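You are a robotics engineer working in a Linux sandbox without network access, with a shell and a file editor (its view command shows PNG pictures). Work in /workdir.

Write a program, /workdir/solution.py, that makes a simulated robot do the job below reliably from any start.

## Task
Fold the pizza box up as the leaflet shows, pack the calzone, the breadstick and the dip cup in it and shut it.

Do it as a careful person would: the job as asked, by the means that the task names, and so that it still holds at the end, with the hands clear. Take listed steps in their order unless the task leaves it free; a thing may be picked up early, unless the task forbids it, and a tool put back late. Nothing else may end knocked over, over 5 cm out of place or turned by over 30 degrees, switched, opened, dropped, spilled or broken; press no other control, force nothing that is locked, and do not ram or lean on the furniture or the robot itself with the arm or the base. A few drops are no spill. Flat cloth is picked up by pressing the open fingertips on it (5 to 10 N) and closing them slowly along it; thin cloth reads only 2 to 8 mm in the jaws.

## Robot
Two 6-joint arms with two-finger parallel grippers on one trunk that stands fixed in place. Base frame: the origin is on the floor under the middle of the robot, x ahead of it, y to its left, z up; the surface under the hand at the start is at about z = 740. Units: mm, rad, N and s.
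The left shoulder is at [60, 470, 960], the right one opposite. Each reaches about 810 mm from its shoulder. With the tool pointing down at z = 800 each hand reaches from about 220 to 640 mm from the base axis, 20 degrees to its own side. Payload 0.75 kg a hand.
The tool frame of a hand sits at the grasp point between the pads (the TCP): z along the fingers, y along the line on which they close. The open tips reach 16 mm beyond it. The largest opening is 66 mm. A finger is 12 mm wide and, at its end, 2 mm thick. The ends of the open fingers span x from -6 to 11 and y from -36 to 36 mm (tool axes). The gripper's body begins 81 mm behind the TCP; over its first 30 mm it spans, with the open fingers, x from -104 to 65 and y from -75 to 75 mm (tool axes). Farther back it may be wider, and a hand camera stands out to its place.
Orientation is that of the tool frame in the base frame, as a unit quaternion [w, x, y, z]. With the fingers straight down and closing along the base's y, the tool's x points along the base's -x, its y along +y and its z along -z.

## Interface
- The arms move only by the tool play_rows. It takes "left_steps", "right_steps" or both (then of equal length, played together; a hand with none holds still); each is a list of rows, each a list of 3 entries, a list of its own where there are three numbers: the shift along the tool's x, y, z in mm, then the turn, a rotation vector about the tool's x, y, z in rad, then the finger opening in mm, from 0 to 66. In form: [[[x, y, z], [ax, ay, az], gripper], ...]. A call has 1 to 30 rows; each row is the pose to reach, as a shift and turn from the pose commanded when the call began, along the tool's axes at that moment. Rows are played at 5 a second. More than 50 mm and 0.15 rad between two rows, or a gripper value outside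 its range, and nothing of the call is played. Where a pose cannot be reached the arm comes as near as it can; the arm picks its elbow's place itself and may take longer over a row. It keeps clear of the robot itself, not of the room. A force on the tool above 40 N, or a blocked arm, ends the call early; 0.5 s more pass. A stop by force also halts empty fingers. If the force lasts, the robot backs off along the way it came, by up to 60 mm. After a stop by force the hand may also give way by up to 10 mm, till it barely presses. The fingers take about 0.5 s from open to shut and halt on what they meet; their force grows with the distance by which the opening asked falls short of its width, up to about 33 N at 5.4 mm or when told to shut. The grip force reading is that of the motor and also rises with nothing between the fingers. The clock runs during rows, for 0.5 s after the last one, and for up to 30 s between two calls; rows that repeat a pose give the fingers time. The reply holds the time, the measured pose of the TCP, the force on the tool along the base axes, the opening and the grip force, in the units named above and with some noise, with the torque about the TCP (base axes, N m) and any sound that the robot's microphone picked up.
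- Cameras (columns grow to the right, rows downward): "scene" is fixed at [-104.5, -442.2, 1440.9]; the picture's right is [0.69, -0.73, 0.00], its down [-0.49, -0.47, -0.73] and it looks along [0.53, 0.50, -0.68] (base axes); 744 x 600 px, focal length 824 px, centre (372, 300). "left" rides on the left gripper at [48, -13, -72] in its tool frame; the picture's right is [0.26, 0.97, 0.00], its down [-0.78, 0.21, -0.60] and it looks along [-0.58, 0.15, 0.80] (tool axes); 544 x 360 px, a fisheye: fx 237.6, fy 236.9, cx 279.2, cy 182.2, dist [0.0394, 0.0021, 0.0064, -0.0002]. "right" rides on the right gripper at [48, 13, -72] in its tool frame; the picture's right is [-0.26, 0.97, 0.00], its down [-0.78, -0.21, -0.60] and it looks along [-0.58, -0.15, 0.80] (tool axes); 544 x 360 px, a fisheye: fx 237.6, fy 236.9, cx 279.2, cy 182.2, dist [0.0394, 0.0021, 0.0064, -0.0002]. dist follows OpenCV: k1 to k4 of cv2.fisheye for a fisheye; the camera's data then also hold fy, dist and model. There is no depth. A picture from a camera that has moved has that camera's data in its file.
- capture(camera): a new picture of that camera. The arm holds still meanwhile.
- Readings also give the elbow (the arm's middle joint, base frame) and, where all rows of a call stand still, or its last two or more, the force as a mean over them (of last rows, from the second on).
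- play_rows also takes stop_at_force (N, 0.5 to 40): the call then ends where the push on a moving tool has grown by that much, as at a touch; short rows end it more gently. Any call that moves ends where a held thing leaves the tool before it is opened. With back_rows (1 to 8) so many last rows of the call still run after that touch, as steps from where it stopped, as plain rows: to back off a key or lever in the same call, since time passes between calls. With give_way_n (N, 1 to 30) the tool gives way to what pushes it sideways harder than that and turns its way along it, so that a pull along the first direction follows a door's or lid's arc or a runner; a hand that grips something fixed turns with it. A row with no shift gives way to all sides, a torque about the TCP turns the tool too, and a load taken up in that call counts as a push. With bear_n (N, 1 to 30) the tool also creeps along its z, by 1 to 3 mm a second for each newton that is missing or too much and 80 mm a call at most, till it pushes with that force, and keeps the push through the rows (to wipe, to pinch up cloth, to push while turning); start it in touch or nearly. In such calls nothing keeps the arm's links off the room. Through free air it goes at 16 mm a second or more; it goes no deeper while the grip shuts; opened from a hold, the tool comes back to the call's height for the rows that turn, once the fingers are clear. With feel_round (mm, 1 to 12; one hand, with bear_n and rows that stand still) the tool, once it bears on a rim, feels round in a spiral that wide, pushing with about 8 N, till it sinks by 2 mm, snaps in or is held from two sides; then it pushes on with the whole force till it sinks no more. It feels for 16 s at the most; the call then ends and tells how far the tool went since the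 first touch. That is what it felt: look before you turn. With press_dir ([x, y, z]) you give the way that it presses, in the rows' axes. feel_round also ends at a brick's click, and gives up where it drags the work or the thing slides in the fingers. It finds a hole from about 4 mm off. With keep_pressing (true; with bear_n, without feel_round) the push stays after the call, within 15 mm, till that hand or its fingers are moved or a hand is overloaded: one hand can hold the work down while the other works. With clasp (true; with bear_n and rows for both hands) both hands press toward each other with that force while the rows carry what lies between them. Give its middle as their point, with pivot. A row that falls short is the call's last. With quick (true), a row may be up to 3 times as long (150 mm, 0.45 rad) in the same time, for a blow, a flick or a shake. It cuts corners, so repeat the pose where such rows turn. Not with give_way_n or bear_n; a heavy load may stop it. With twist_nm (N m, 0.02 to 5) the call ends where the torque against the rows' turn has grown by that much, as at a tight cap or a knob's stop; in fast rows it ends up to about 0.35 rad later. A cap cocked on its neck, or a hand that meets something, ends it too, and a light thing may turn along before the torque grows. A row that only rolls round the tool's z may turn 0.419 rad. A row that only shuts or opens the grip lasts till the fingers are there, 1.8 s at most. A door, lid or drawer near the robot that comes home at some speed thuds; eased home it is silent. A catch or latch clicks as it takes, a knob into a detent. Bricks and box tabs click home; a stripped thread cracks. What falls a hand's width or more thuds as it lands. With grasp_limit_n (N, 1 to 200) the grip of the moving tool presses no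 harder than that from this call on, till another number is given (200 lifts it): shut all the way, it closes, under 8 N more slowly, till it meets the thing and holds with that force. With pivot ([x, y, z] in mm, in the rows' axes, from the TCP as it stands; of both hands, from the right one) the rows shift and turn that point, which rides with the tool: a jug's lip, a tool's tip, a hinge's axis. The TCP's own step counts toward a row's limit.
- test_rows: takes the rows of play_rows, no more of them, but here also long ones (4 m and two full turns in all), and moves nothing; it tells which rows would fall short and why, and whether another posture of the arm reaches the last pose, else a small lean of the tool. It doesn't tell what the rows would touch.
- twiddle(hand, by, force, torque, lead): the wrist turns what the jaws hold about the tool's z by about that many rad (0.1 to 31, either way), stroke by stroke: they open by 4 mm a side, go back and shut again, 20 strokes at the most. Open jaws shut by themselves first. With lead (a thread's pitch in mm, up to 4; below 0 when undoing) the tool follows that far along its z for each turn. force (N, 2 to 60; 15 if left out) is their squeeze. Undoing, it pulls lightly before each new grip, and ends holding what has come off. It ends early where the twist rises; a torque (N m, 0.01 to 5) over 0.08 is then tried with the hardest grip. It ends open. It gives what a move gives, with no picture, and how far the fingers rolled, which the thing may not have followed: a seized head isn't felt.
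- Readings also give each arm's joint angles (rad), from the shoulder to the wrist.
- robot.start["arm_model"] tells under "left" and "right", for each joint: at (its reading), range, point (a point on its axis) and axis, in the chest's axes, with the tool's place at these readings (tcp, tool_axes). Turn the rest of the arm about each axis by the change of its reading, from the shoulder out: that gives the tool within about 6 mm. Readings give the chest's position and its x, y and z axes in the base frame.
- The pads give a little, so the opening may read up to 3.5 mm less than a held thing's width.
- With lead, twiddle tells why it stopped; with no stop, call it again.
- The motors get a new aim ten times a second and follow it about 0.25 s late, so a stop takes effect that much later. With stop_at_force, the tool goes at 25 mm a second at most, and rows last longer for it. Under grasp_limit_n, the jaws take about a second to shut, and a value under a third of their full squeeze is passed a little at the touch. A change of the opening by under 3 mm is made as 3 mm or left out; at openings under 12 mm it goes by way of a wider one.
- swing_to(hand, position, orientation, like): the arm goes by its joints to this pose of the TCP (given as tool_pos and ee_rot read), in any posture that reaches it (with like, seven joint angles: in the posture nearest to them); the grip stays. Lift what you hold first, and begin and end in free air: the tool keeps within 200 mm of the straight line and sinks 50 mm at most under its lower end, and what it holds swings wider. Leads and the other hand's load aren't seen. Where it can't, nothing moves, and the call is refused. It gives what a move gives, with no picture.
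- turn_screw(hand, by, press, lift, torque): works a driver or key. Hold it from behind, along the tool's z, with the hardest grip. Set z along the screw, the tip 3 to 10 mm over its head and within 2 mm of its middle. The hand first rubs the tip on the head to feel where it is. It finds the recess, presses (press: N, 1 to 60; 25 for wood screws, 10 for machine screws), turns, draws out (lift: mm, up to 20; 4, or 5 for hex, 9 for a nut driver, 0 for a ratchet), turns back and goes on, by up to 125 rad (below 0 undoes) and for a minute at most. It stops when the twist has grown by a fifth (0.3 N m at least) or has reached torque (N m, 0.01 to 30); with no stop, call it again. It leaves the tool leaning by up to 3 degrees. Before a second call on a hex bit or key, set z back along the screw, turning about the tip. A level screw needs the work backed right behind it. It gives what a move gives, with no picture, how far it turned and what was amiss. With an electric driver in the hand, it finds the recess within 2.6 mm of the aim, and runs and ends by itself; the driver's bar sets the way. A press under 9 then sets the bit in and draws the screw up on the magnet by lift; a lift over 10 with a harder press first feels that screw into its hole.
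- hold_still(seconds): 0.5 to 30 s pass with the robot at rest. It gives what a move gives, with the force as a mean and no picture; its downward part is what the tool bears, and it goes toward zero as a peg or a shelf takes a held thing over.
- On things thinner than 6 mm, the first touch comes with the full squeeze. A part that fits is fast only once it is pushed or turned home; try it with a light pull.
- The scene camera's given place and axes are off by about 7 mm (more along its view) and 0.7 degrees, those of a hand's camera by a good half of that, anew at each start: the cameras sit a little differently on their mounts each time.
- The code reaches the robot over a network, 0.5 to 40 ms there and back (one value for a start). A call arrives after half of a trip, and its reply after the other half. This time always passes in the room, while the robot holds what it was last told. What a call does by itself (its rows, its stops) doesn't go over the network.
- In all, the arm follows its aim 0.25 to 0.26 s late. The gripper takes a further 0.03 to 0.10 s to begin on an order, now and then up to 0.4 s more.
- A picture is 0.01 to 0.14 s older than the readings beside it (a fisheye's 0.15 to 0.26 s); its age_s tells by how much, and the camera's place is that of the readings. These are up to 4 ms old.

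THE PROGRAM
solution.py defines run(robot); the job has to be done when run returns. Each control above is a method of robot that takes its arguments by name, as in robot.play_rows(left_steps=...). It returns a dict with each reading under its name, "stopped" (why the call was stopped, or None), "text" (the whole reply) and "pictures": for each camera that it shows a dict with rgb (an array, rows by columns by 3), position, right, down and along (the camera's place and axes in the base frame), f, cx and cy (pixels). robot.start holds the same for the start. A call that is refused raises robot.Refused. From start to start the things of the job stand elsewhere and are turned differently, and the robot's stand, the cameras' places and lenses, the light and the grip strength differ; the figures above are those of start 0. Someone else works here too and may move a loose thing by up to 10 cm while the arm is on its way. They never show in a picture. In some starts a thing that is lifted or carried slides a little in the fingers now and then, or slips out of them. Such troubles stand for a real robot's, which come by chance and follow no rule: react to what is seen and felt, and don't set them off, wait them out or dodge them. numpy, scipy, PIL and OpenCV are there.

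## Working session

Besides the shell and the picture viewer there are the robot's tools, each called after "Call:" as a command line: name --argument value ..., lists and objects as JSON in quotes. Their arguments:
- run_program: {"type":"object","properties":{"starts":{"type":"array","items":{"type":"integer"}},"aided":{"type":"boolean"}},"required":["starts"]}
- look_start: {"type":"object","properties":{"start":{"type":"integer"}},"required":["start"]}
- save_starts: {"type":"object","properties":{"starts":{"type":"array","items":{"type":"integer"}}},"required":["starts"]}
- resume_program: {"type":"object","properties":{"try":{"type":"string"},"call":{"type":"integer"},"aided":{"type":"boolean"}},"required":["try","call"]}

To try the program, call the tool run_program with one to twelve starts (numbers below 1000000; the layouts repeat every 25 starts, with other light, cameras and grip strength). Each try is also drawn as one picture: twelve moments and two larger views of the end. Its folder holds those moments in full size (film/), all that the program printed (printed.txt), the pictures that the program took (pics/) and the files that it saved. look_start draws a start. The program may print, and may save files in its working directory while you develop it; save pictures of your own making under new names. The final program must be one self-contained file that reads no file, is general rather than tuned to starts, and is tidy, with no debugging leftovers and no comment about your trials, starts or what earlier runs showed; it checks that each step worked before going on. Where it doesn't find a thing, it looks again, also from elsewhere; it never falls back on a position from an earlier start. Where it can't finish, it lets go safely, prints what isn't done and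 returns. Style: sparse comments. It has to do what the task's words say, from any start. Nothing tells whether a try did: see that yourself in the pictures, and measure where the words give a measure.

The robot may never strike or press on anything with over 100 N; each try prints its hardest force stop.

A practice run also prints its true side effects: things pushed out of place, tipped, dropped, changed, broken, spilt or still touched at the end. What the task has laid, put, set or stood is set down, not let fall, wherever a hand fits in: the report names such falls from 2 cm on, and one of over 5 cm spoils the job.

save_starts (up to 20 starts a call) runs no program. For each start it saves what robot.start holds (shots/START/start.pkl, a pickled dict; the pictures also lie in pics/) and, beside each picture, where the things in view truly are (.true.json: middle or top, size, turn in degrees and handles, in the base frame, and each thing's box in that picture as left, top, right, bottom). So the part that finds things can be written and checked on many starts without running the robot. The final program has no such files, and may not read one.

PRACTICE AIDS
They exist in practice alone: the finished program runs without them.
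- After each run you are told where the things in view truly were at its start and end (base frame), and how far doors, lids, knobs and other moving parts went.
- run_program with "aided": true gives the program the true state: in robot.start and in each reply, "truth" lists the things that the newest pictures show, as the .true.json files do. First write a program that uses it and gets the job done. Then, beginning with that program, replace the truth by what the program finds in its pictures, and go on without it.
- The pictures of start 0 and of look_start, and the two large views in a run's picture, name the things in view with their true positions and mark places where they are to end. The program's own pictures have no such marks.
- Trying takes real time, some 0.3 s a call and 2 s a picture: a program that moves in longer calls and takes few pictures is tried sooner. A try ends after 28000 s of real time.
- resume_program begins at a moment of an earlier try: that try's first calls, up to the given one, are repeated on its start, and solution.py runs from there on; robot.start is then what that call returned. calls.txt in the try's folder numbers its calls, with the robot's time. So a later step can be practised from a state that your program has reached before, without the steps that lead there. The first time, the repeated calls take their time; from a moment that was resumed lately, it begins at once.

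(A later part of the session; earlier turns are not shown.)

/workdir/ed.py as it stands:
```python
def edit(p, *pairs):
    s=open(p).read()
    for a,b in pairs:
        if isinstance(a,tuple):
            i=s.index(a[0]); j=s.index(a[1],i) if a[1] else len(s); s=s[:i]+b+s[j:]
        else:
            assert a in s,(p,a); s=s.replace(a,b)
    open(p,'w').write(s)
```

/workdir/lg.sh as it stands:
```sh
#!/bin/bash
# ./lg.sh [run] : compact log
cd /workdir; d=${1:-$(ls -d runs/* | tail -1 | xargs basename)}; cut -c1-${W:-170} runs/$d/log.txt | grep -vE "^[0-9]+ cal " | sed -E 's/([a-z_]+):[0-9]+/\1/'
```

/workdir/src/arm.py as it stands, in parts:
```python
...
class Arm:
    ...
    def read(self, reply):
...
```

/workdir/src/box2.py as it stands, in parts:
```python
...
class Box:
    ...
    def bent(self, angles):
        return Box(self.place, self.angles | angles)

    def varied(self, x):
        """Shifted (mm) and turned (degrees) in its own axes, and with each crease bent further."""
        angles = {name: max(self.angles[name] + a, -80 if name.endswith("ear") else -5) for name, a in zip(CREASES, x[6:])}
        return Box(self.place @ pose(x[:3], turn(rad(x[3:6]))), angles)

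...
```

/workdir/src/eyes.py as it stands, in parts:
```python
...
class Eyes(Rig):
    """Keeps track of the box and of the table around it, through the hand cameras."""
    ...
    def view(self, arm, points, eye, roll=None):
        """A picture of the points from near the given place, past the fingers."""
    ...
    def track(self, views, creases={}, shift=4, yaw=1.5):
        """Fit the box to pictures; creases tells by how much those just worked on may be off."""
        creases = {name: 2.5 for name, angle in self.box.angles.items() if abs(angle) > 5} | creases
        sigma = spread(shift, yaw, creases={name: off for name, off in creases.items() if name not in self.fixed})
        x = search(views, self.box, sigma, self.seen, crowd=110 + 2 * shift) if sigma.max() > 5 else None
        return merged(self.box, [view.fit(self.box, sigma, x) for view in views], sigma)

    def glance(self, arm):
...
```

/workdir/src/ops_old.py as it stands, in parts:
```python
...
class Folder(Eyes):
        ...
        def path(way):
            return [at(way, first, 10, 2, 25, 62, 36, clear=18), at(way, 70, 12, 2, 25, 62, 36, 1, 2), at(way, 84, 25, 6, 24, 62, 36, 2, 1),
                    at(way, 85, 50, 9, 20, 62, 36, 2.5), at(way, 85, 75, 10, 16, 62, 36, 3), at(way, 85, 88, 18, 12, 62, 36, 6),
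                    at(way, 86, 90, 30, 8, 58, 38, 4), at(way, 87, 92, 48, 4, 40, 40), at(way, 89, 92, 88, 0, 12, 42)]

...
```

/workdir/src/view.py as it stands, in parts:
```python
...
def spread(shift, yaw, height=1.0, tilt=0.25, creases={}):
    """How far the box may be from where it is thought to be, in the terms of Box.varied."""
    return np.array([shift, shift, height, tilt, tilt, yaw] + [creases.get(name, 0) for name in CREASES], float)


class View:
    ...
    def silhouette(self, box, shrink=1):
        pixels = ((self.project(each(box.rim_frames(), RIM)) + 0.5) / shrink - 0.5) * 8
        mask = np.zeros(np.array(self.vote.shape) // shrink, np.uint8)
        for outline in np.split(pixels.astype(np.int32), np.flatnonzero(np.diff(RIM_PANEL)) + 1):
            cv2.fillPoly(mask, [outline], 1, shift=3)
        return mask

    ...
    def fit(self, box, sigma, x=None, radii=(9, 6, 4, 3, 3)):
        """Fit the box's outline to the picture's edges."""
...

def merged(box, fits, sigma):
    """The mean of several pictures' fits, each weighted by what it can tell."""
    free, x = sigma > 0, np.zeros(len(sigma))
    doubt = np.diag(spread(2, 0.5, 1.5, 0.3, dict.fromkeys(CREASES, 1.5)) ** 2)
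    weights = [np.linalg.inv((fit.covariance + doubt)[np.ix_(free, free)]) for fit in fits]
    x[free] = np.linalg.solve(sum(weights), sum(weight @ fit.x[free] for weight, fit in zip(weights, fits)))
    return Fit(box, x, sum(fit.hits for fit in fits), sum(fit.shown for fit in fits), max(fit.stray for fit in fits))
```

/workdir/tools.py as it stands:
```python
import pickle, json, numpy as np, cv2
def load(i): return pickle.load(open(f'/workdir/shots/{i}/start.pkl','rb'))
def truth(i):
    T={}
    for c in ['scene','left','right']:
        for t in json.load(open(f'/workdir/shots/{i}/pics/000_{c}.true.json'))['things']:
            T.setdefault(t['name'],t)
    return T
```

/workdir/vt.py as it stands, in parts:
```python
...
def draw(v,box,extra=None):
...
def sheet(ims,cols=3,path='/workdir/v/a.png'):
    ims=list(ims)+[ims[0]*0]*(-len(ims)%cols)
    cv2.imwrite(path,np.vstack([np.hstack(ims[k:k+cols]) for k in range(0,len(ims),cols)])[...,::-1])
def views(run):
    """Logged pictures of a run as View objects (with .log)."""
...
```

```bash
cd /workdir; W=170 ./lg.sh 087_start20 | awk '/fold the near front ear/{n++} n==1||n==2' | head -40;  W=170 ./lg.sh 087_start6 | awk '/fold the near front ear/{n++} n==1||n==4' | head -34
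```

```text
== fold the near front ear call 196 t 635
  plan turn the near front ear in [1, 0]
  197 let_go R e[-1,1,-1] F[7,10,-6] w5.1/0 
  plan hold the box [(55, -175)]
199 glance r 61/65 s0 d=[5,-6] -1 nfe=10/-40
  200 hold R e[1,1,1] F[-10,-10,4] w5.1/0 
  201 hold R e[0,-1,-2] F[6,5,21] w3.8/0 
203 glance l 50/56 s1 d=[4,-2] -1 nfe=10/-40
  204 turn_ear L e[2,1,0] F[1,-2,2] w25.9/0 
  205 take_card L e[0,3,-3] F[-3,4,2] w0.0/0 
!! Again the fingers missed the card
  206 back_off L e[1,1,-1] F[1,-2,2] w14.1/0 
  207 back_off L e[1,1,0] F[0,0,-5] w14.1/0 
  208 back_off R e[-1,4,4] F[-4,-3,7] w17.0/0 @=374,216,2 fbe=84
  209 back_off R e[-1,1,0] F[9,10,-3] w17.6/0 @=374,214,2
213 inspect l 151/165 s2 d=[4,-3] -1 nfe=17/-40
== fold the near front ear call 213 t 673
  plan turn the near front ear in [1, 0]
  plan hold the box [(55, -175)]
215 glance r 59/63 s0 d=[1,-4] -1 nfe=17/-40
  216 hold R e[-1,1,1] F[-9,-9,4] w5.1/0 
  217 hold R e[-1,1,-3] F[5,3,21] w2.9/0 
219 glance l 39/47 s1 d=[3,-4] -1 nfe=17/-40
  220 turn_ear L e[1,0,1] F[1,-2,3] w25.9/0 
  221 take_card L e[1,0,-1] F[1,-2,3] w0.0/26 
!! Again the fingers missed the card
  222 back_off L e[1,1,-1] F[-3,4,4] w14.1/0 
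  223 back_off L e[1,0,-1] F[0,0,-5] w14.1/0 
  224 back_off R e[-1,5,5] F[-7,-6,8] w16.6/0 @=374,215,2
  225 back_off R e[0,-1,0] F[11,8,-6] w17.3/0 @=374,212,1
229 inspect l 201/205 s1 d=[4,-3] -0 nfe=47/-40
== fold the near front ear call 219 t 660
  plan turn the near front ear in [1, 0]
  220 let_go R e[-1,-1,-3] F[4,6,-5] w6.2/0 @=376,215,0
  plan hold the box [(55, -175)]
222 glance r 70/74 s0 d=[-1,-1] 1 nfe=30/-37
  223 hold R e[0,1,1] F[-8,-8,4] w6.2/0 
  224 hold R e[0,-1,-4] F[5,5,19] w4.8/0 
226 glance l 20/24 s1 d=[0,2] 1 nfe=30/-37
  227 turn_ear L e[1,2,0] F[2,-1,3] w26.2/0 
  228 take_card L e[0,2,-1] F[0,0,3] w0.5/0 
!! Again the fingers missed the card
  229 back_off L e[0,1,-1] F[5,-8,-3] w14.6/0 
  230 back_off L e[-1,0,0] F[1,-1,-5] w14.6/0 
  231 back_off R e[0,4,4] F[-6,-5,8] w17.8/0 @=376,213,0
  232 back_off R e[0,1,1] F[10,8,-4] w18.2/0 @=375,211,0
236 inspect l 165/171 s1 d=[0,2] 1 nfe=48/-37
== fold the near front ear call 268 t 771
  plan turn the near front ear in [1, 0]
  plan hold the box [(55, -175)]
270 glance r 83/86 s0 d=[-2,-1] 1 
  271 hold R e[-1,-1,2] F[-9,-8,4] w6.7/0 
  272 hold R e[0,-1,-4] F[-2,-3,21] w5.3/0 
275 glance l 25/40 s1 d=[0,1] 1 
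277 inspect l 66/68 s0 d=[0,0] 1 
  279 turn_ear L e[-1,2,0] F[0,0,4] w25.7/0 
  280 take_card L e[-1,2,-1] F[0,0,4] w1.9/21 nfe=-36
  282 turn_ear L e[-2,-1,0] F[-5,6,1] w2.2/18 @=368,200,1 fr=-1 ns=89 nfe=85
  283 turn_ear L e[-3,1,0] F[1,0,-5] w16.1/0 nfe=84
287 inspect l 213/236 s1 d=[0,3] 1 nfe=83/84
== fold the far front ear call 287 t 851
  plan turn the far front ear in [1, 0]
  288 let_go R e[-1,1,-1] F[11,9,-4] w6.7/0 
  plan hold the box [(-55, -175)]
290 glance r 55/64 s0 d=[-1,1] 1 
```

```bash
cd /workdir && cat > a_.py <<'E'
from vt import *
vs=[v for v in views('087_start20') if 198<v.log['call']<226]
sheet([draw(v,v.true,f"{v.log['call']} {v.log['where']}") for v in vs[:6]])
E
python3 a_.py
```

```text
(no output)
```

View /workdir/v/a.png

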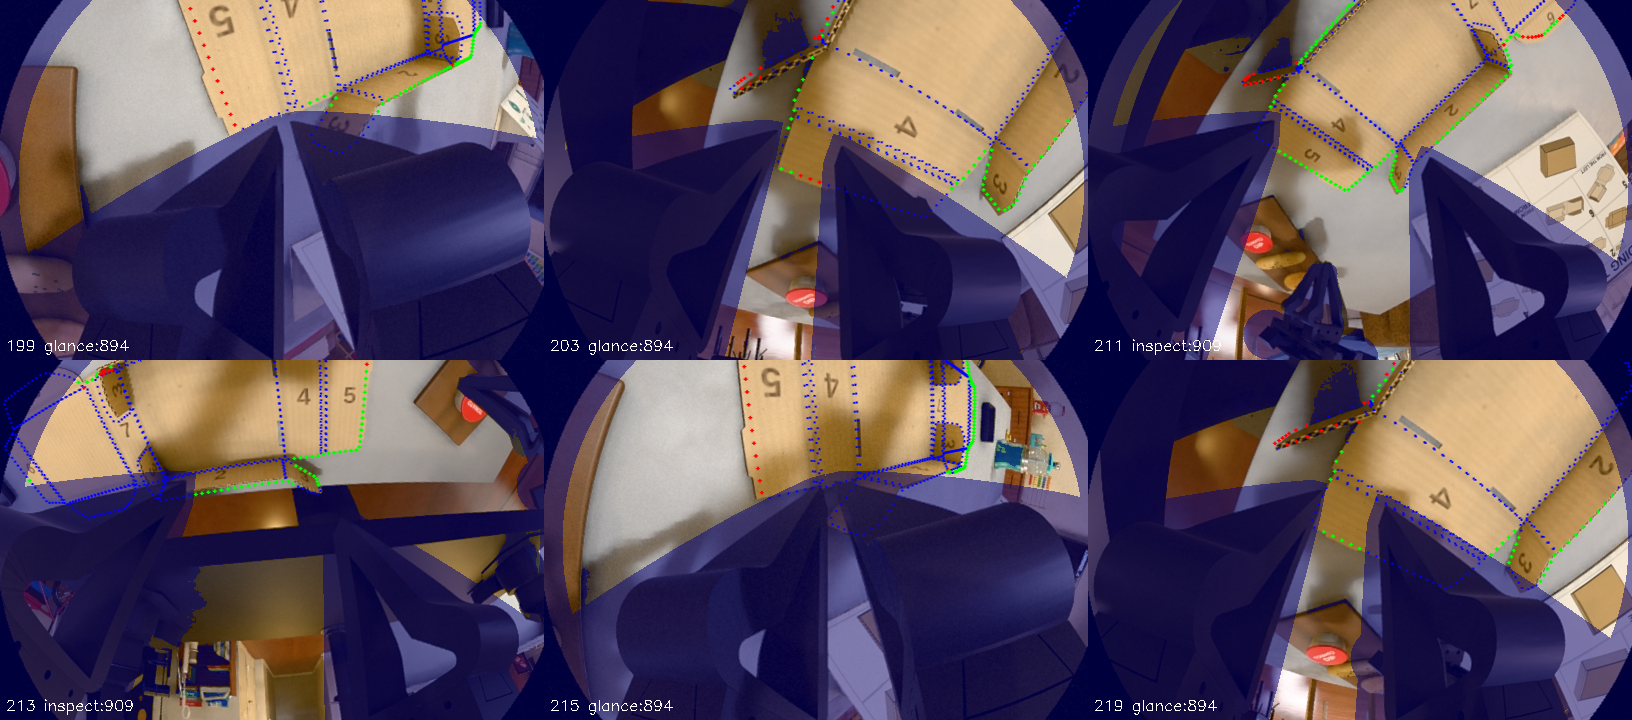

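```bash
cd /workdir && cat > ev.py <<'E'
"""Replay logged inspections: python3 ev.py <run glob> -> caches cases; then evaluates track()."""
import sys,glob,pickle,os
from vt import *
exec(open("/workdir/src/eyes.py").read())
from multiprocessing import Pool
def cases(run):
    vs=views(run); seen=None; out=[]
    for i,v in enumerate(vs):
        for call,creases,shift,yaw in v.log['tracks'][:1]:
            if v.log['where'].startswith('inspect'):
                if any(s>10 for s in creases.values()): out.append((vs[i-1:i+1],creases,shift,yaw,seen))
                seen=v.true
    return out
def work(run):
    R=[]
    for vs,creases,shift,yaw,seen in cases(run):
        v=vs[-1]; e=Eyes.__new__(Eyes); e.box=v.box; e.seen=seen; e.fixed=v.log['fixed']
        t=time.time(); f=e.track(vs,creases,shift,yaw)
        for n,s in creases.items():
            if s>10: R.append((run,v.log['call'],n,v.box.angles[n],f.box.angles[n],v.true.angles[n],f.share,time.time()-t))
    return R
if __name__=='__main__':
    cv2.setNumThreads(1)
    runs=[os.path.basename(d) for g in sys.argv[1:] for d in sorted(glob.glob('runs/'+g))]
    R=sum(Pool(2).map(work,runs,1),[])
    err=np.array([r[4]-r[5] for r in R])
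    print(len(R),'rms',np.sqrt(np.mean(np.clip(err,-10,10)**2)).round(2),'>6:',(abs(err)>6).sum(),'>10:',(abs(err)>10).sum(),'t',np.mean([r[7] for r in R]).round(2))
    for r in R:
        if abs(r[4]-r[5])>10: print(r[0],r[1],r[2],'prior %.0f got %.0f true %.0f share %.2f'%r[3:7])
E
OMP_NUM_THREADS=1 timeout 570 python3 ev.py '087*'
```

```text
448 rms 3.4 >6: 42 >10: 27 t 0.89
087_start10 140 near front ear prior -38 got 15 true -41 share 0.93
087_start12 257 top prior 50 got 41 true 53 share 0.91
087_start13 203 near front ear prior 21 got -18 true -38 share 0.93
087_start16 326 top prior 42 got 32 true 43 share 0.91
087_start18 315 inner prior 88 got 88 true 102 share 0.93
087_start20 213 near front ear prior 10 got 16 true -40 share 0.92
087_start20 229 near front ear prior 17 got 65 true -40 share 0.98
087_start20 245 near front ear prior 47 got 64 true -40 share 0.91
087_start20 261 near front ear prior 64 got 65 true -40 share 0.97
087_start20 277 near front ear prior 65 got 66 true -40 share 0.96
087_start20 299 near front ear prior 66 got 63 true -40 share 0.98
087_start20 315 near front ear prior 63 got 64 true -40 share 0.92
087_start20 331 near front ear prior 64 got 61 true -40 share 0.96
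087_start20 347 near front ear prior 62 got 65 true -40 share 0.96
087_start20 363 near front ear prior 65 got 63 true -40 share 0.97
087_start20 385 near front ear prior 64 got 61 true -40 share 0.96
087_start20 401 near front ear prior 62 got 67 true -40 share 0.94
087_start20 429 near front ear prior 68 got 70 true -40 share 0.97
087_start20 445 near front ear prior 70 got 67 true -40 share 0.96
087_start20 461 near front ear prior 67 got 67 true -40 share 0.96
087_start3 257 top prior 40 got 36 true 49 share 0.98
087_start3 257 inner prior 9 got 13 true 1 share 0.98
087_start3 269 top prior 36 got 31 true 49 share 0.97
087_start3 269 inner prior 14 got 18 true 1 share 0.97
087_start8 321 top prior 88 got 67 true 79 share 0.95
087_start8 321 inner prior 88 got 88 true 100 share 0.95
087_start8 479 flap prior 57 got 1 true 63 share 0.89
```

```bash
cd /workdir && python3 - <<'E'
from ed import edit
edit('src/view.py',("def merged(box, fits, sigma):",'''def rescan(views, box, sigma, fits):
    """Try each doubtful crease through its whole range, with the box placed as each picture has it."""
    found = np.array([fit.x for fit in fits])
    for i in 6 + np.flatnonzero(sigma[6:] > 10):
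        def score(turns):
            found[:, i] = turns
            cover = sum(np.sum(view.coarse * view.silhouette(box.varied(x), 2)) for view, x in zip(views, found))
            return cover - 2 * np.mean(found[:, i] / sigma[i]) ** 2

        fitted, best = found[:, i].copy(), max(np.arange(-3, 3, 0.1) * sigma[i], key=score)
        found[:, i] = best if score(best) > score(fitted) + 5 else fitted
    return found


def merged(box, fits, sigma):'''))
edit('src/eyes.py',("""        return merged(self.box, [view.fit(self.box, sigma, x) for view in views], sigma)
""","""        fits = [view.fit(self.box, sigma, x) for view in views]
        if sigma[6:].max() > 10:
            fits = [view.fit(self.box, sigma, x) for view, x in zip(views, rescan(views, self.box, sigma, fits))]
        return merged(self.box, fits, sigma)
"""))
E
OMP_NUM_THREADS=1 timeout 570 python3 ev.py '087*'
```

```text
448 rms 3.28 >6: 37 >10: 23 t 0.93
087_start12 257 top prior 50 got 41 true 53 share 0.91
087_start13 203 near front ear prior 21 got -15 true -38 share 0.94
087_start16 326 top prior 42 got 32 true 43 share 0.91
087_start18 315 inner prior 88 got 88 true 102 share 0.90
087_start20 213 near front ear prior 10 got 16 true -40 share 0.92
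087_start20 229 near front ear prior 17 got 67 true -40 share 0.98
087_start20 245 near front ear prior 47 got 66 true -40 share 0.95
087_start20 261 near front ear prior 64 got 65 true -40 share 0.98
087_start20 277 near front ear prior 65 got 64 true -40 share 0.98
087_start20 299 near front ear prior 66 got 64 true -40 share 0.97
087_start20 315 near front ear prior 63 got 66 true -40 share 0.96
087_start20 331 near front ear prior 64 got 63 true -40 share 0.95
087_start20 347 near front ear prior 62 got 65 true -40 share 0.96
087_start20 363 near front ear prior 65 got 63 true -40 share 0.97
087_start20 385 near front ear prior 64 got 61 true -40 share 0.97
087_start20 401 near front ear prior 62 got 67 true -40 share 0.95
087_start20 461 near front ear prior 67 got 67 true -40 share 0.97
087_start3 257 top prior 40 got 35 true 49 share 1.00
087_start3 257 inner prior 9 got 13 true 1 share 1.00
087_start3 269 top prior 36 got 31 true 49 share 0.97
087_start3 269 inner prior 14 got 18 true 1 share 0.97
087_start8 321 top prior 88 got 66 true 79 share 0.94
087_start8 321 inner prior 88 got 88 true 100 share 0.94
```

```bash
cd /workdir && cat > a_.py <<'E'
from ev import *
ims=[]
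for vs,creases,shift,yaw,seen in cases('087_start20'):
    v=vs[-1]
    if v.log['call'] not in (213,229): continue
    for w in vs:
        f=w.fit(w.true,spread(8,3))
        sc=[np.sum(w.coarse*w.silhouette(f.box.bent({'near front ear':a}),2)) for a in range(-60,100,10)]
        print(w.log['call'],(np.array(sc)-max(sc)).round().astype(int),w.level)
        ims+=[draw(w,f.box),(np.dstack([w.vote<-.3,w.vote>.3,w.clear==0])*200).astype(np.uint8)]
sheet(ims,4)
E
python3 a_.py
```

```text
211 [-59 -60 -55 -57 -58 -41  -2   0   0   0   0   0   0   0   0   0] 53.15519
213 [ -46  -22    0  -43 -103 -143 -162 -144 -117  -87  -68  -59  -55  -54  -53  -57] 54.289352
227 [-86 -83 -58 -74 -66 -40  -2   0   0   0   0   0   0   0   0   0] 53.301037
229 [ -49  -19    0  -47 -100 -142 -162 -147 -123  -91  -72  -67  -60  -59  -59  -62] 52.43967
```

View /workdir/v/a.png

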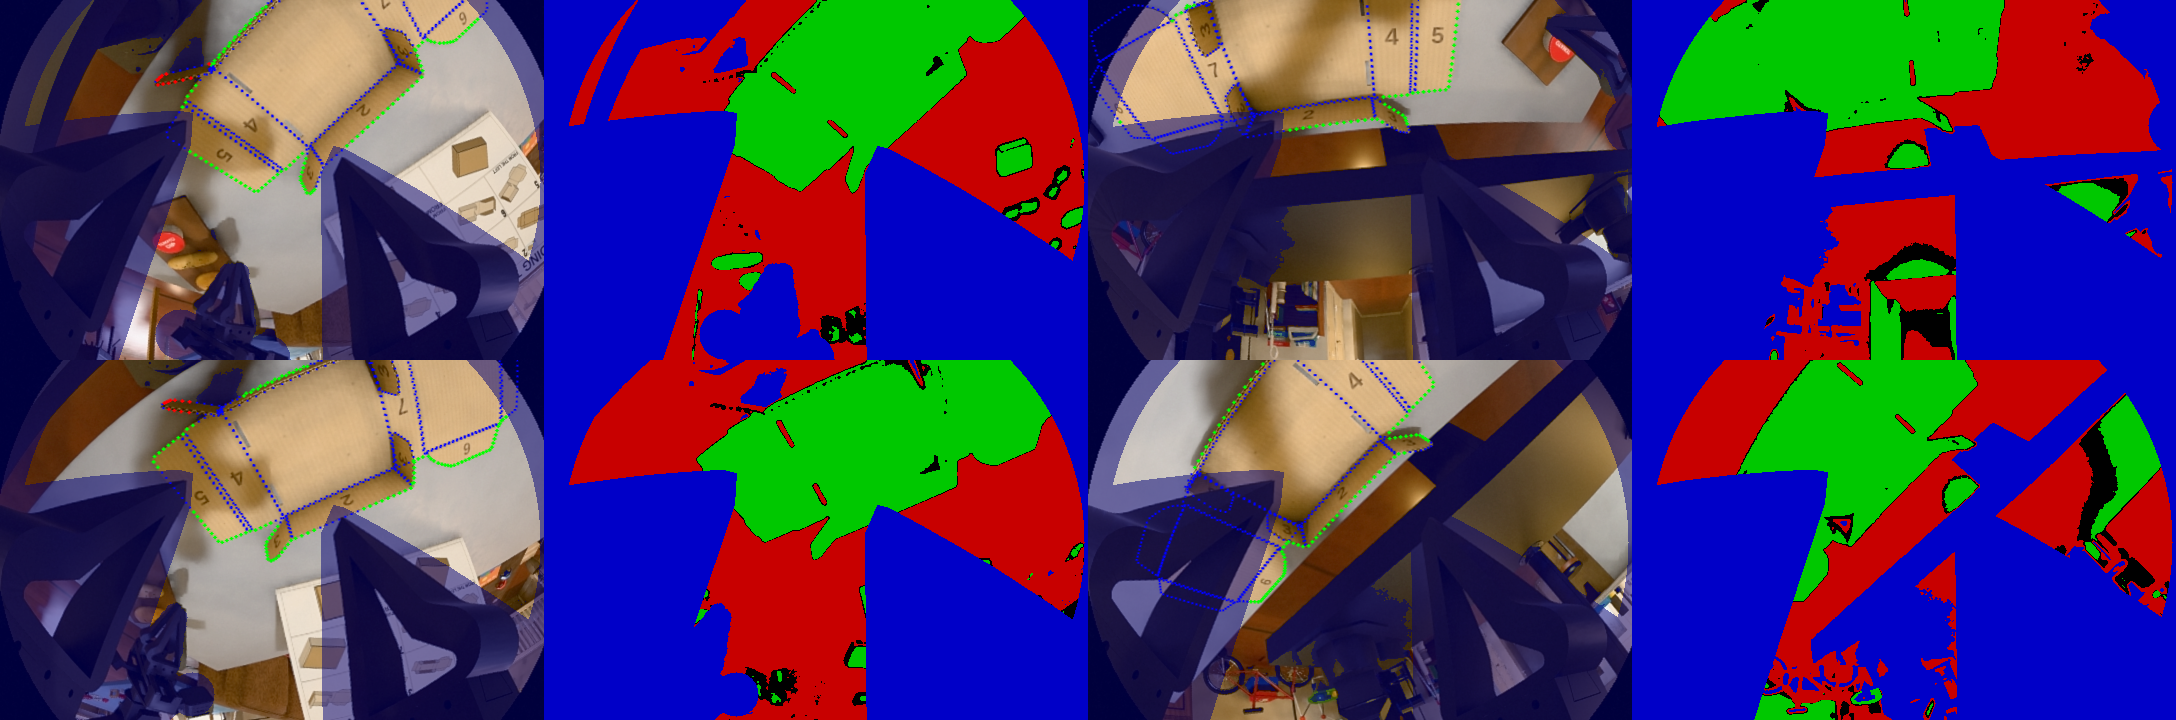

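```bash
cd /workdir && cat > a_.py <<'E'
from ev import *
import itertools
IN,OUT=[],[]
for run in ('087_start20','087_start6','087_start13','087_start3','087_start16'):
  for vs,creases,shift,yaw,seen in cases(run)[::2]:
    for w in vs:
        f=w.fit(w.true,spread(8,3)); s=w.silhouette(f.box)
        inn=(cv2.erode(s,np.ones((5,5),np.uint8))>0)&(w.clear>0); out=(cv2.dilate(s,np.ones((41,41),np.uint8))>0)&(cv2.dilate(s,np.ones((7,7),np.uint8))==0)&(w.clear>0)
        red=np.clip(w.red-.85*w.yellow-4,0,None); y=w.yellow-2*red
        for L,m in ((IN,inn),(OUT,out)): L.append(np.c_[w.bright[m],y[m]/w.level*55][::3])
IN,OUT=np.vstack(IN),np.vstack(OUT)
bx=[40,55,70,85,100,120,150,256]; by=[-99,10,15,20,25,30,35,40,45,99]
a=np.histogram2d(*IN.T,[bx,by])[0]; b=np.histogram2d(*OUT.T,[bx,by])[0]
print('rows bright',bx,'cols yellow',by)
for i in range(len(bx)-1): print(bx[i],' '.join(f'{int(x/20):6d}/{int(y/20):<6d}' for x,y in zip(a[i],b[i])))
E
python3 a_.py
```

```text
rows bright [40, 55, 70, 85, 100, 120, 150, 256] cols yellow [-99, 10, 15, 20, 25, 30, 35, 40, 45, 99]
40      0/208         0/238         6/250        79/218       215/10        179/0          27/0           0/0           0/0     
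55      0/1152        0/226         0/335         5/209        21/20        187/6         466/2         301/0          36/0     
70      0/1042        1/272         1/306         2/141         8/71         24/26        172/12        645/9         880/3     
85      0/412         4/241         3/212         3/115         6/76         16/36        112/21        382/15       1935/11    
100      1/765        12/283        11/196         8/92          7/79         18/60        147/37        526/17       4374/12    
120      1/4111       12/431        25/54         22/23         19/10         21/8         140/4        1058/1       10214/16    
150    238/8297        7/2770       16/36         18/10         20/17         31/0          52/0         612/0       46090/45    
```

```bash
cd /workdir && wc -l src/*.py && cat mk.sh && cat src/view.py
```

```text
   316 src/arm.py
    88 src/box.py
   145 src/box2.py
    47 src/dev.py
   179 src/dev2.py
    20 src/e1.py
    16 src/e10.py
     8 src/e11.py
    13 src/e12.py
    22 src/e13.py
     7 src/e14.py
    16 src/e15.py
    33 src/e16.py
     7 src/e17.py
    13 src/e18.py
    26 src/e19.py
    37 src/e2.py
     9 src/e20.py
    19 src/e21.py
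     5 src/e22.py
     4 src/e23.py
     6 src/e24.py
     5 src/e25.py
    14 src/e26.py
     9 src/e27.py
     9 src/e28.py
     8 src/e29.py
    25 src/e3.py
     8 src/e30.py
    11 src/e31.py
     8 src/e32.py
     5 src/e33.py
    19 src/e4.py
    35 src/e40.py
    24 src/e5.py
    27 src/e6.py
    51 src/e7.py
    19 src/e8.py
     5 src/e9.py
   205 src/eyes.py
   195 src/f1.py
   217 src/job.py
   117 src/kin.py
   117 src/kin2.py
     9 src/main.py
    76 src/motion0.py
   139 src/motion1.py
   187 src/motion2.py
   606 src/ops.py
   485 src/ops_old.py
   182 src/view.py
  3853 total
#!/bin/bash
# ./mk.sh [LAST=n] [run call step]  -> dev build, optionally resuming
cd /workdir; for f in kin2 box2 arm view eyes ops job dev2; do cat src/$f.py; echo; echo; done > solution.py
if [[ $1 == LAST=* ]]; then echo $1 >> solution.py; shift; fi
if [ -n "$1" ]; then python3 - "$@" >> solution.py <<'P'
import sys,pickle,zlib,base64
run,call,step=sys.argv[1],int(sys.argv[2]),int(sys.argv[3])
f=open(f'/workdir/runs/{run}/states.pkl','rb')
while True:
    s=pickle.load(f)
    if s['calls']==call: break
print('RESUME=',repr((base64.b64encode(zlib.compress(pickle.dumps(s))).decode(),step)))
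P
fi
python3 -m py_compile solution.py
GROUND = np.insert(np.mgrid[140:800:8, -450:760:8].transpose(1, 2, 0), 2, TABLE, 2).astype(float)


def each(frames, points):
    return np.einsum("nij,nj->ni", frames[:, :3, :3], points) + frames[:, :3, 3]


def sample(image, pixels):
    pixels = np.clip(pixels, -9, 9999).astype(np.float32)
    return cv2.remap(image, pixels[..., 0], pixels[..., 1], cv2.INTER_LINEAR)


def spread(shift, yaw, height=1.0, tilt=0.25, creases={}):
    """How far the box may be from where it is thought to be, in the terms of Box.varied."""
    return np.array([shift, shift, height, tilt, tilt, yaw] + [creases.get(name, 0) for name in CREASES], float)


class View:
    """A hand camera's picture. Green minus blue tells card from table, in shade as well as in light."""

    def __init__(self, picture, arm, other):
        self.lens, self.arm, self.q = picture, arm, arm.q
        self.read = pose(picture["position"], np.column_stack([picture[key] for key in ("right", "down", "along")]))
        self.camera = self.placed(arm.offset, arm.mount)
        self.open = self.unhidden(other).astype(np.float32)
        rgb = cv2.GaussianBlur(picture["rgb"].astype(np.float32), (0, 0), 0.7)
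        if arm.balance is None:
            arm.balance = self.balance(rgb)
        red, green, blue = cv2.split(rgb if arm.balance is None else rgb * arm.balance)
        self.yellow, self.red, self.bright = green - blue, red - green, red
        self.clear = self.open * (red > 40)
        tan = (self.yellow > 38) & (self.red < 0.92 * self.yellow) & (self.clear > 0)
        self.level = np.median(self.yellow[tan]) if tan.any() else 60.0
        reddish = np.clip(self.red - 0.85 * self.yellow - 4, 0, None)
        self.card = np.clip((self.yellow - 2 * reddish - 10) / (self.level - 10), 0, 1.1).astype(np.float32)
        self.vote = np.clip(3 * self.card - 1.8, -1, 1) * self.clear
        self.coarse = cv2.resize(self.vote, np.array(self.vote.shape[::-1]) // 2, interpolation=cv2.INTER_AREA)

    def balance(self, rgb):
        """The gains that take the camera's colour cast off the grey table."""
        pixels = self.project(GROUND[20:52, 40:-35])
        grey = sample(rgb, pixels)[sample(self.open, pixels) > 0.99]
        grey = grey[(grey.min(1) > 0.72 * grey.max(1)) & (grey.min(1) > 60)]
        if len(grey) > 80:
            grey = np.median(grey[grey[:, 1] >= np.median(grey[:, 1])], 0)
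            return np.float32([1.035, 1, 0.945] * (grey[1] / grey))

    def placed(self, offset, mount):
        """The camera's true pose, given the errors of the joint readings and of its mount."""
        tool = self.arm.chain.tool
        return tool(self.q + offset) @ inv(tool(self.q)) @ self.read @ pose(mount[:3], turn(mount[3:]))

    def project(self, points):
        p = (points - self.camera[:3, 3]) @ self.camera[:3, :3]
        off = np.hypot(p[..., 0], p[..., 1]) + 1e-9
        angle = np.minimum(np.arctan2(off, p[..., 2]), 1.9)
        scale = angle * np.polyval([*self.lens["dist"][::-1], 1], angle ** 2) / off
        return p[..., :2] * scale[..., None] * [self.lens["f"], self.lens["fy"]] + [self.lens["cx"], self.lens["cy"]]

    def on_plane(self, pixels, height):
        """The points at a height that the pixels show."""
        p = (pixels - [self.lens["cx"], self.lens["cy"]]) / [self.lens["f"], self.lens["fy"]]
        off = angle = np.linalg.norm(p, axis=-1, keepdims=True) + 1e-9
        for _ in range(6):
            angle = off / np.polyval([*self.lens["dist"][::-1], 1], angle ** 2)
        rays = np.concatenate([p / off * np.sin(angle), np.cos(angle)], -1) @ self.camera[:3, :3].T
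        return self.camera[:3, 3] + rays * (height - self.camera[2, 3]) / np.minimum(rays[..., 2:], -0.01)

    def unhidden(self, other):
        """Where neither the lens's rim nor the own fingers nor the other arm are in the way."""
        mask = np.zeros(self.lens["rgb"].shape[:2], np.uint8)
        cv2.circle(mask, (int(self.lens["cx"]), int(self.lens["cy"])), int(1.1 * self.lens["f"]), 1, -1)
        s = np.linspace(-3, 85, 30)
        for side in (-1, 1):
            edges = [np.column_stack([x, side * (self.arm.width / 2 + y), 16 - s])
                     for x in (-6 - 0.4 * s, 11 + 0.24 * s) for y in (0.05 * s - 2, 5 + 0.5 * s)]
            outline = self.project(apply(self.arm.at, np.vstack(edges)))
            cv2.fillConvexPoly(mask, cv2.convexHull(outline.astype(np.int32)), 0)
        centres, radii = other.balls(other.q + other.offset, other.width)
        sizes = 1.15 * self.lens["f"] * (radii + 4) / np.linalg.norm(centres - self.camera[:3, 3], axis=1)
        for pixel, size in zip(self.project(centres).astype(int).tolist(), sizes):
            cv2.circle(mask, pixel, int(size), 0, -1)
        return mask

    def silhouette(self, box, shrink=1):
        pixels = ((self.project(each(box.rim_frames(), RIM)) + 0.5) / shrink - 0.5) * 8
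        mask = np.zeros(np.array(self.vote.shape) // shrink, np.uint8)
        for outline in np.split(pixels.astype(np.int32), np.flatnonzero(np.diff(RIM_PANEL)) + 1):
            cv2.fillPoly(mask, [outline], 1, shift=3)
        return mask

    def edges(self, box, radius):
        """Points of the box's outline: where on the blank, where seen, the outward direction, and whether found."""
        frames, flat = box.rim_frames(), RIM + RIM_STEP / 2
        outward = np.cross(RIM_STEP, Z)
        eye = np.einsum("nji,nj->ni", frames[:, :3, :3], self.camera[:3, 3] - each(frames, flat))
        flat[:, 2] -= CARD / 2 * np.sign(np.sum(eye * outward, 1) * eye[:, 2])
        pixels = self.project(each(frames, flat))
        along = self.project(each(frames, flat + 0.01 * RIM_STEP)) - pixels
        along /= np.linalg.norm(along, axis=1)[:, None] + 1e-12
        normal = along[:, ::-1] * [-1, 1] * np.sign(eye[:, 2:])
        s = np.arange(-radius - 3, radius + 3.1, 0.5)
        line = pixels[:, None] + normal[:, None] * s[:, None]
        mask = self.silhouette(box).astype(np.float32)
        around = pixels[:, None] + normal[:, None] * np.array([-3, 2.5, 5])[:, None]
        shown = np.all(np.abs(sample(mask, around) - [1, 0, 0]) < 0.1, 1) & np.all(sample(self.clear, around) > 0.99, 1)
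        card = np.mean([sample(self.card, line + k * along[:, None]) for k in (-1.5, 0, 1.5)], 0)
        clear = sample(self.clear, line) > 0.99
        slope = card[:, 4:-8] - card[:, 8:-4]
        fitting = (card[:, :-12] > 0.65) & (card[:, 12:] < 0.55) & clear[:, :-12] & clear[:, 12:]
        score = slope * fitting * np.exp(-0.5 * (s[6:-6] / radius) ** 2)
        i, k = np.arange(len(flat)), np.clip(score.argmax(1), 1, score.shape[1] - 2)
        a, b, c = slope[i, k - 1], slope[i, k], slope[i, k + 1]
        offset = s[6:-6][k] + 0.5 * np.clip(0.5 * (a - c) / np.minimum(a - 2 * b + c, -1e-6), -1, 1)
        return flat, pixels + normal * offset[:, None], normal, shown, shown & (score[i, k] > 0.12)

    def fit(self, box, sigma, x=None, radii=(9, 6, 4, 3, 3)):
        """Fit the box's outline to the picture's edges."""
        x = np.zeros(len(sigma)) if x is None else x
        free = np.diag(sigma)[sigma > 0]
        for radius in radii:
            flat, seen, normal, shown, found = self.edges(box.varied(x), radius)

            def miss(x):
                return np.sum((self.project(each(box.varied(x).rim_frames(), flat)) - seen) * normal, 1)[found]

            for _ in range(2):
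                error = miss(x)
                J = np.array([(miss(x + 1e-3 * d) - error) * 1e3 for d in free])
                weight = (radius / 3) ** -2 / (1 + (error * 3 / radius) ** 2) ** 2
                information = J * weight @ J.T + np.eye(len(free))
                x = x - np.linalg.solve(information, J * weight @ error + x[sigma > 0] / sigma[sigma > 0]) @ free
        votes = self.vote[self.silhouette(box.varied(x)) > 0]
        return Fit(box, x, np.sum(np.abs(miss(x)) < 2), shown.sum(), np.sum(votes < -0.9) / (np.sum(votes != 0) + 500),
                   free.T @ np.linalg.inv(information) @ free)


class Fit:
    """A fitted box, the outline points that agree among those in view, and the part of it that shows no card."""

    def __init__(self, box, x, hits, shown, stray, covariance=None):
        self.box, self.x, self.hits, self.shown, self.stray, self.covariance = box.varied(x), x, hits, shown, stray, covariance
        self.share = hits / max(shown, 1)


def search(views, box, sigma, earlier=None, rounds=10, crowd=120):
    """The variation of the box, or of its earlier shape, whose silhouettes cover the most card and the least else."""
    def score(x):
        varied = box.varied(x)
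        return sum(np.sum(view.coarse * view.silhouette(varied, 2)) for view in views) - 2 * np.sum((x[free] / sigma[free]) ** 2)

    random, free = np.random.default_rng(0), sigma > 3
    undone = np.r_[np.zeros(6), [(earlier or box).angles[name] - box.angles[name] for name in CREASES]] * free
    best, width = np.outer([0, 0.5, 1], undone), sigma * free
    for _ in range(rounds):
        tries = np.vstack([best, best[random.integers(len(best), size=crowd)] + width * random.normal(size=(crowd, len(sigma)))])
        best = np.array(sorted(tries, key=score, reverse=True)[:8])
        width = 0.4 * width + 0.4 * best.std(0)
    return best[0]


def rescan(views, box, sigma, fits):
    """Try each doubtful crease through its whole range, with the box placed as each picture has it."""
    found = np.array([fit.x for fit in fits])
    for i in 6 + np.flatnonzero(sigma[6:] > 10):
        def score(turns):
            found[:, i] = turns
            cover = sum(np.sum(view.coarse * view.silhouette(box.varied(x), 2)) for view, x in zip(views, found))
            return cover - 2 * np.mean(found[:, i] / sigma[i]) ** 2

        fitted, best = found[:, i].copy(), max(np.arange(-3, 3, 0.1) * sigma[i], key=score)
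        found[:, i] = best if score(best) > score(fitted) + 5 else fitted
    return found


def merged(box, fits, sigma):
    """The mean of several pictures' fits, each weighted by what it can tell."""
    free, x = sigma > 0, np.zeros(len(sigma))
    doubt = np.diag(spread(2, 0.5, 1.5, 0.3, dict.fromkeys(CREASES, 1.5)) ** 2)
    weights = [np.linalg.inv((fit.covariance + doubt)[np.ix_(free, free)]) for fit in fits]
    x[free] = np.linalg.solve(sum(weights), sum(weight @ fit.x[free] for weight, fit in zip(weights, fits)))
    return Fit(box, x, sum(fit.hits for fit in fits), sum(fit.shown for fit in fits), max(fit.stray for fit in fits))
```

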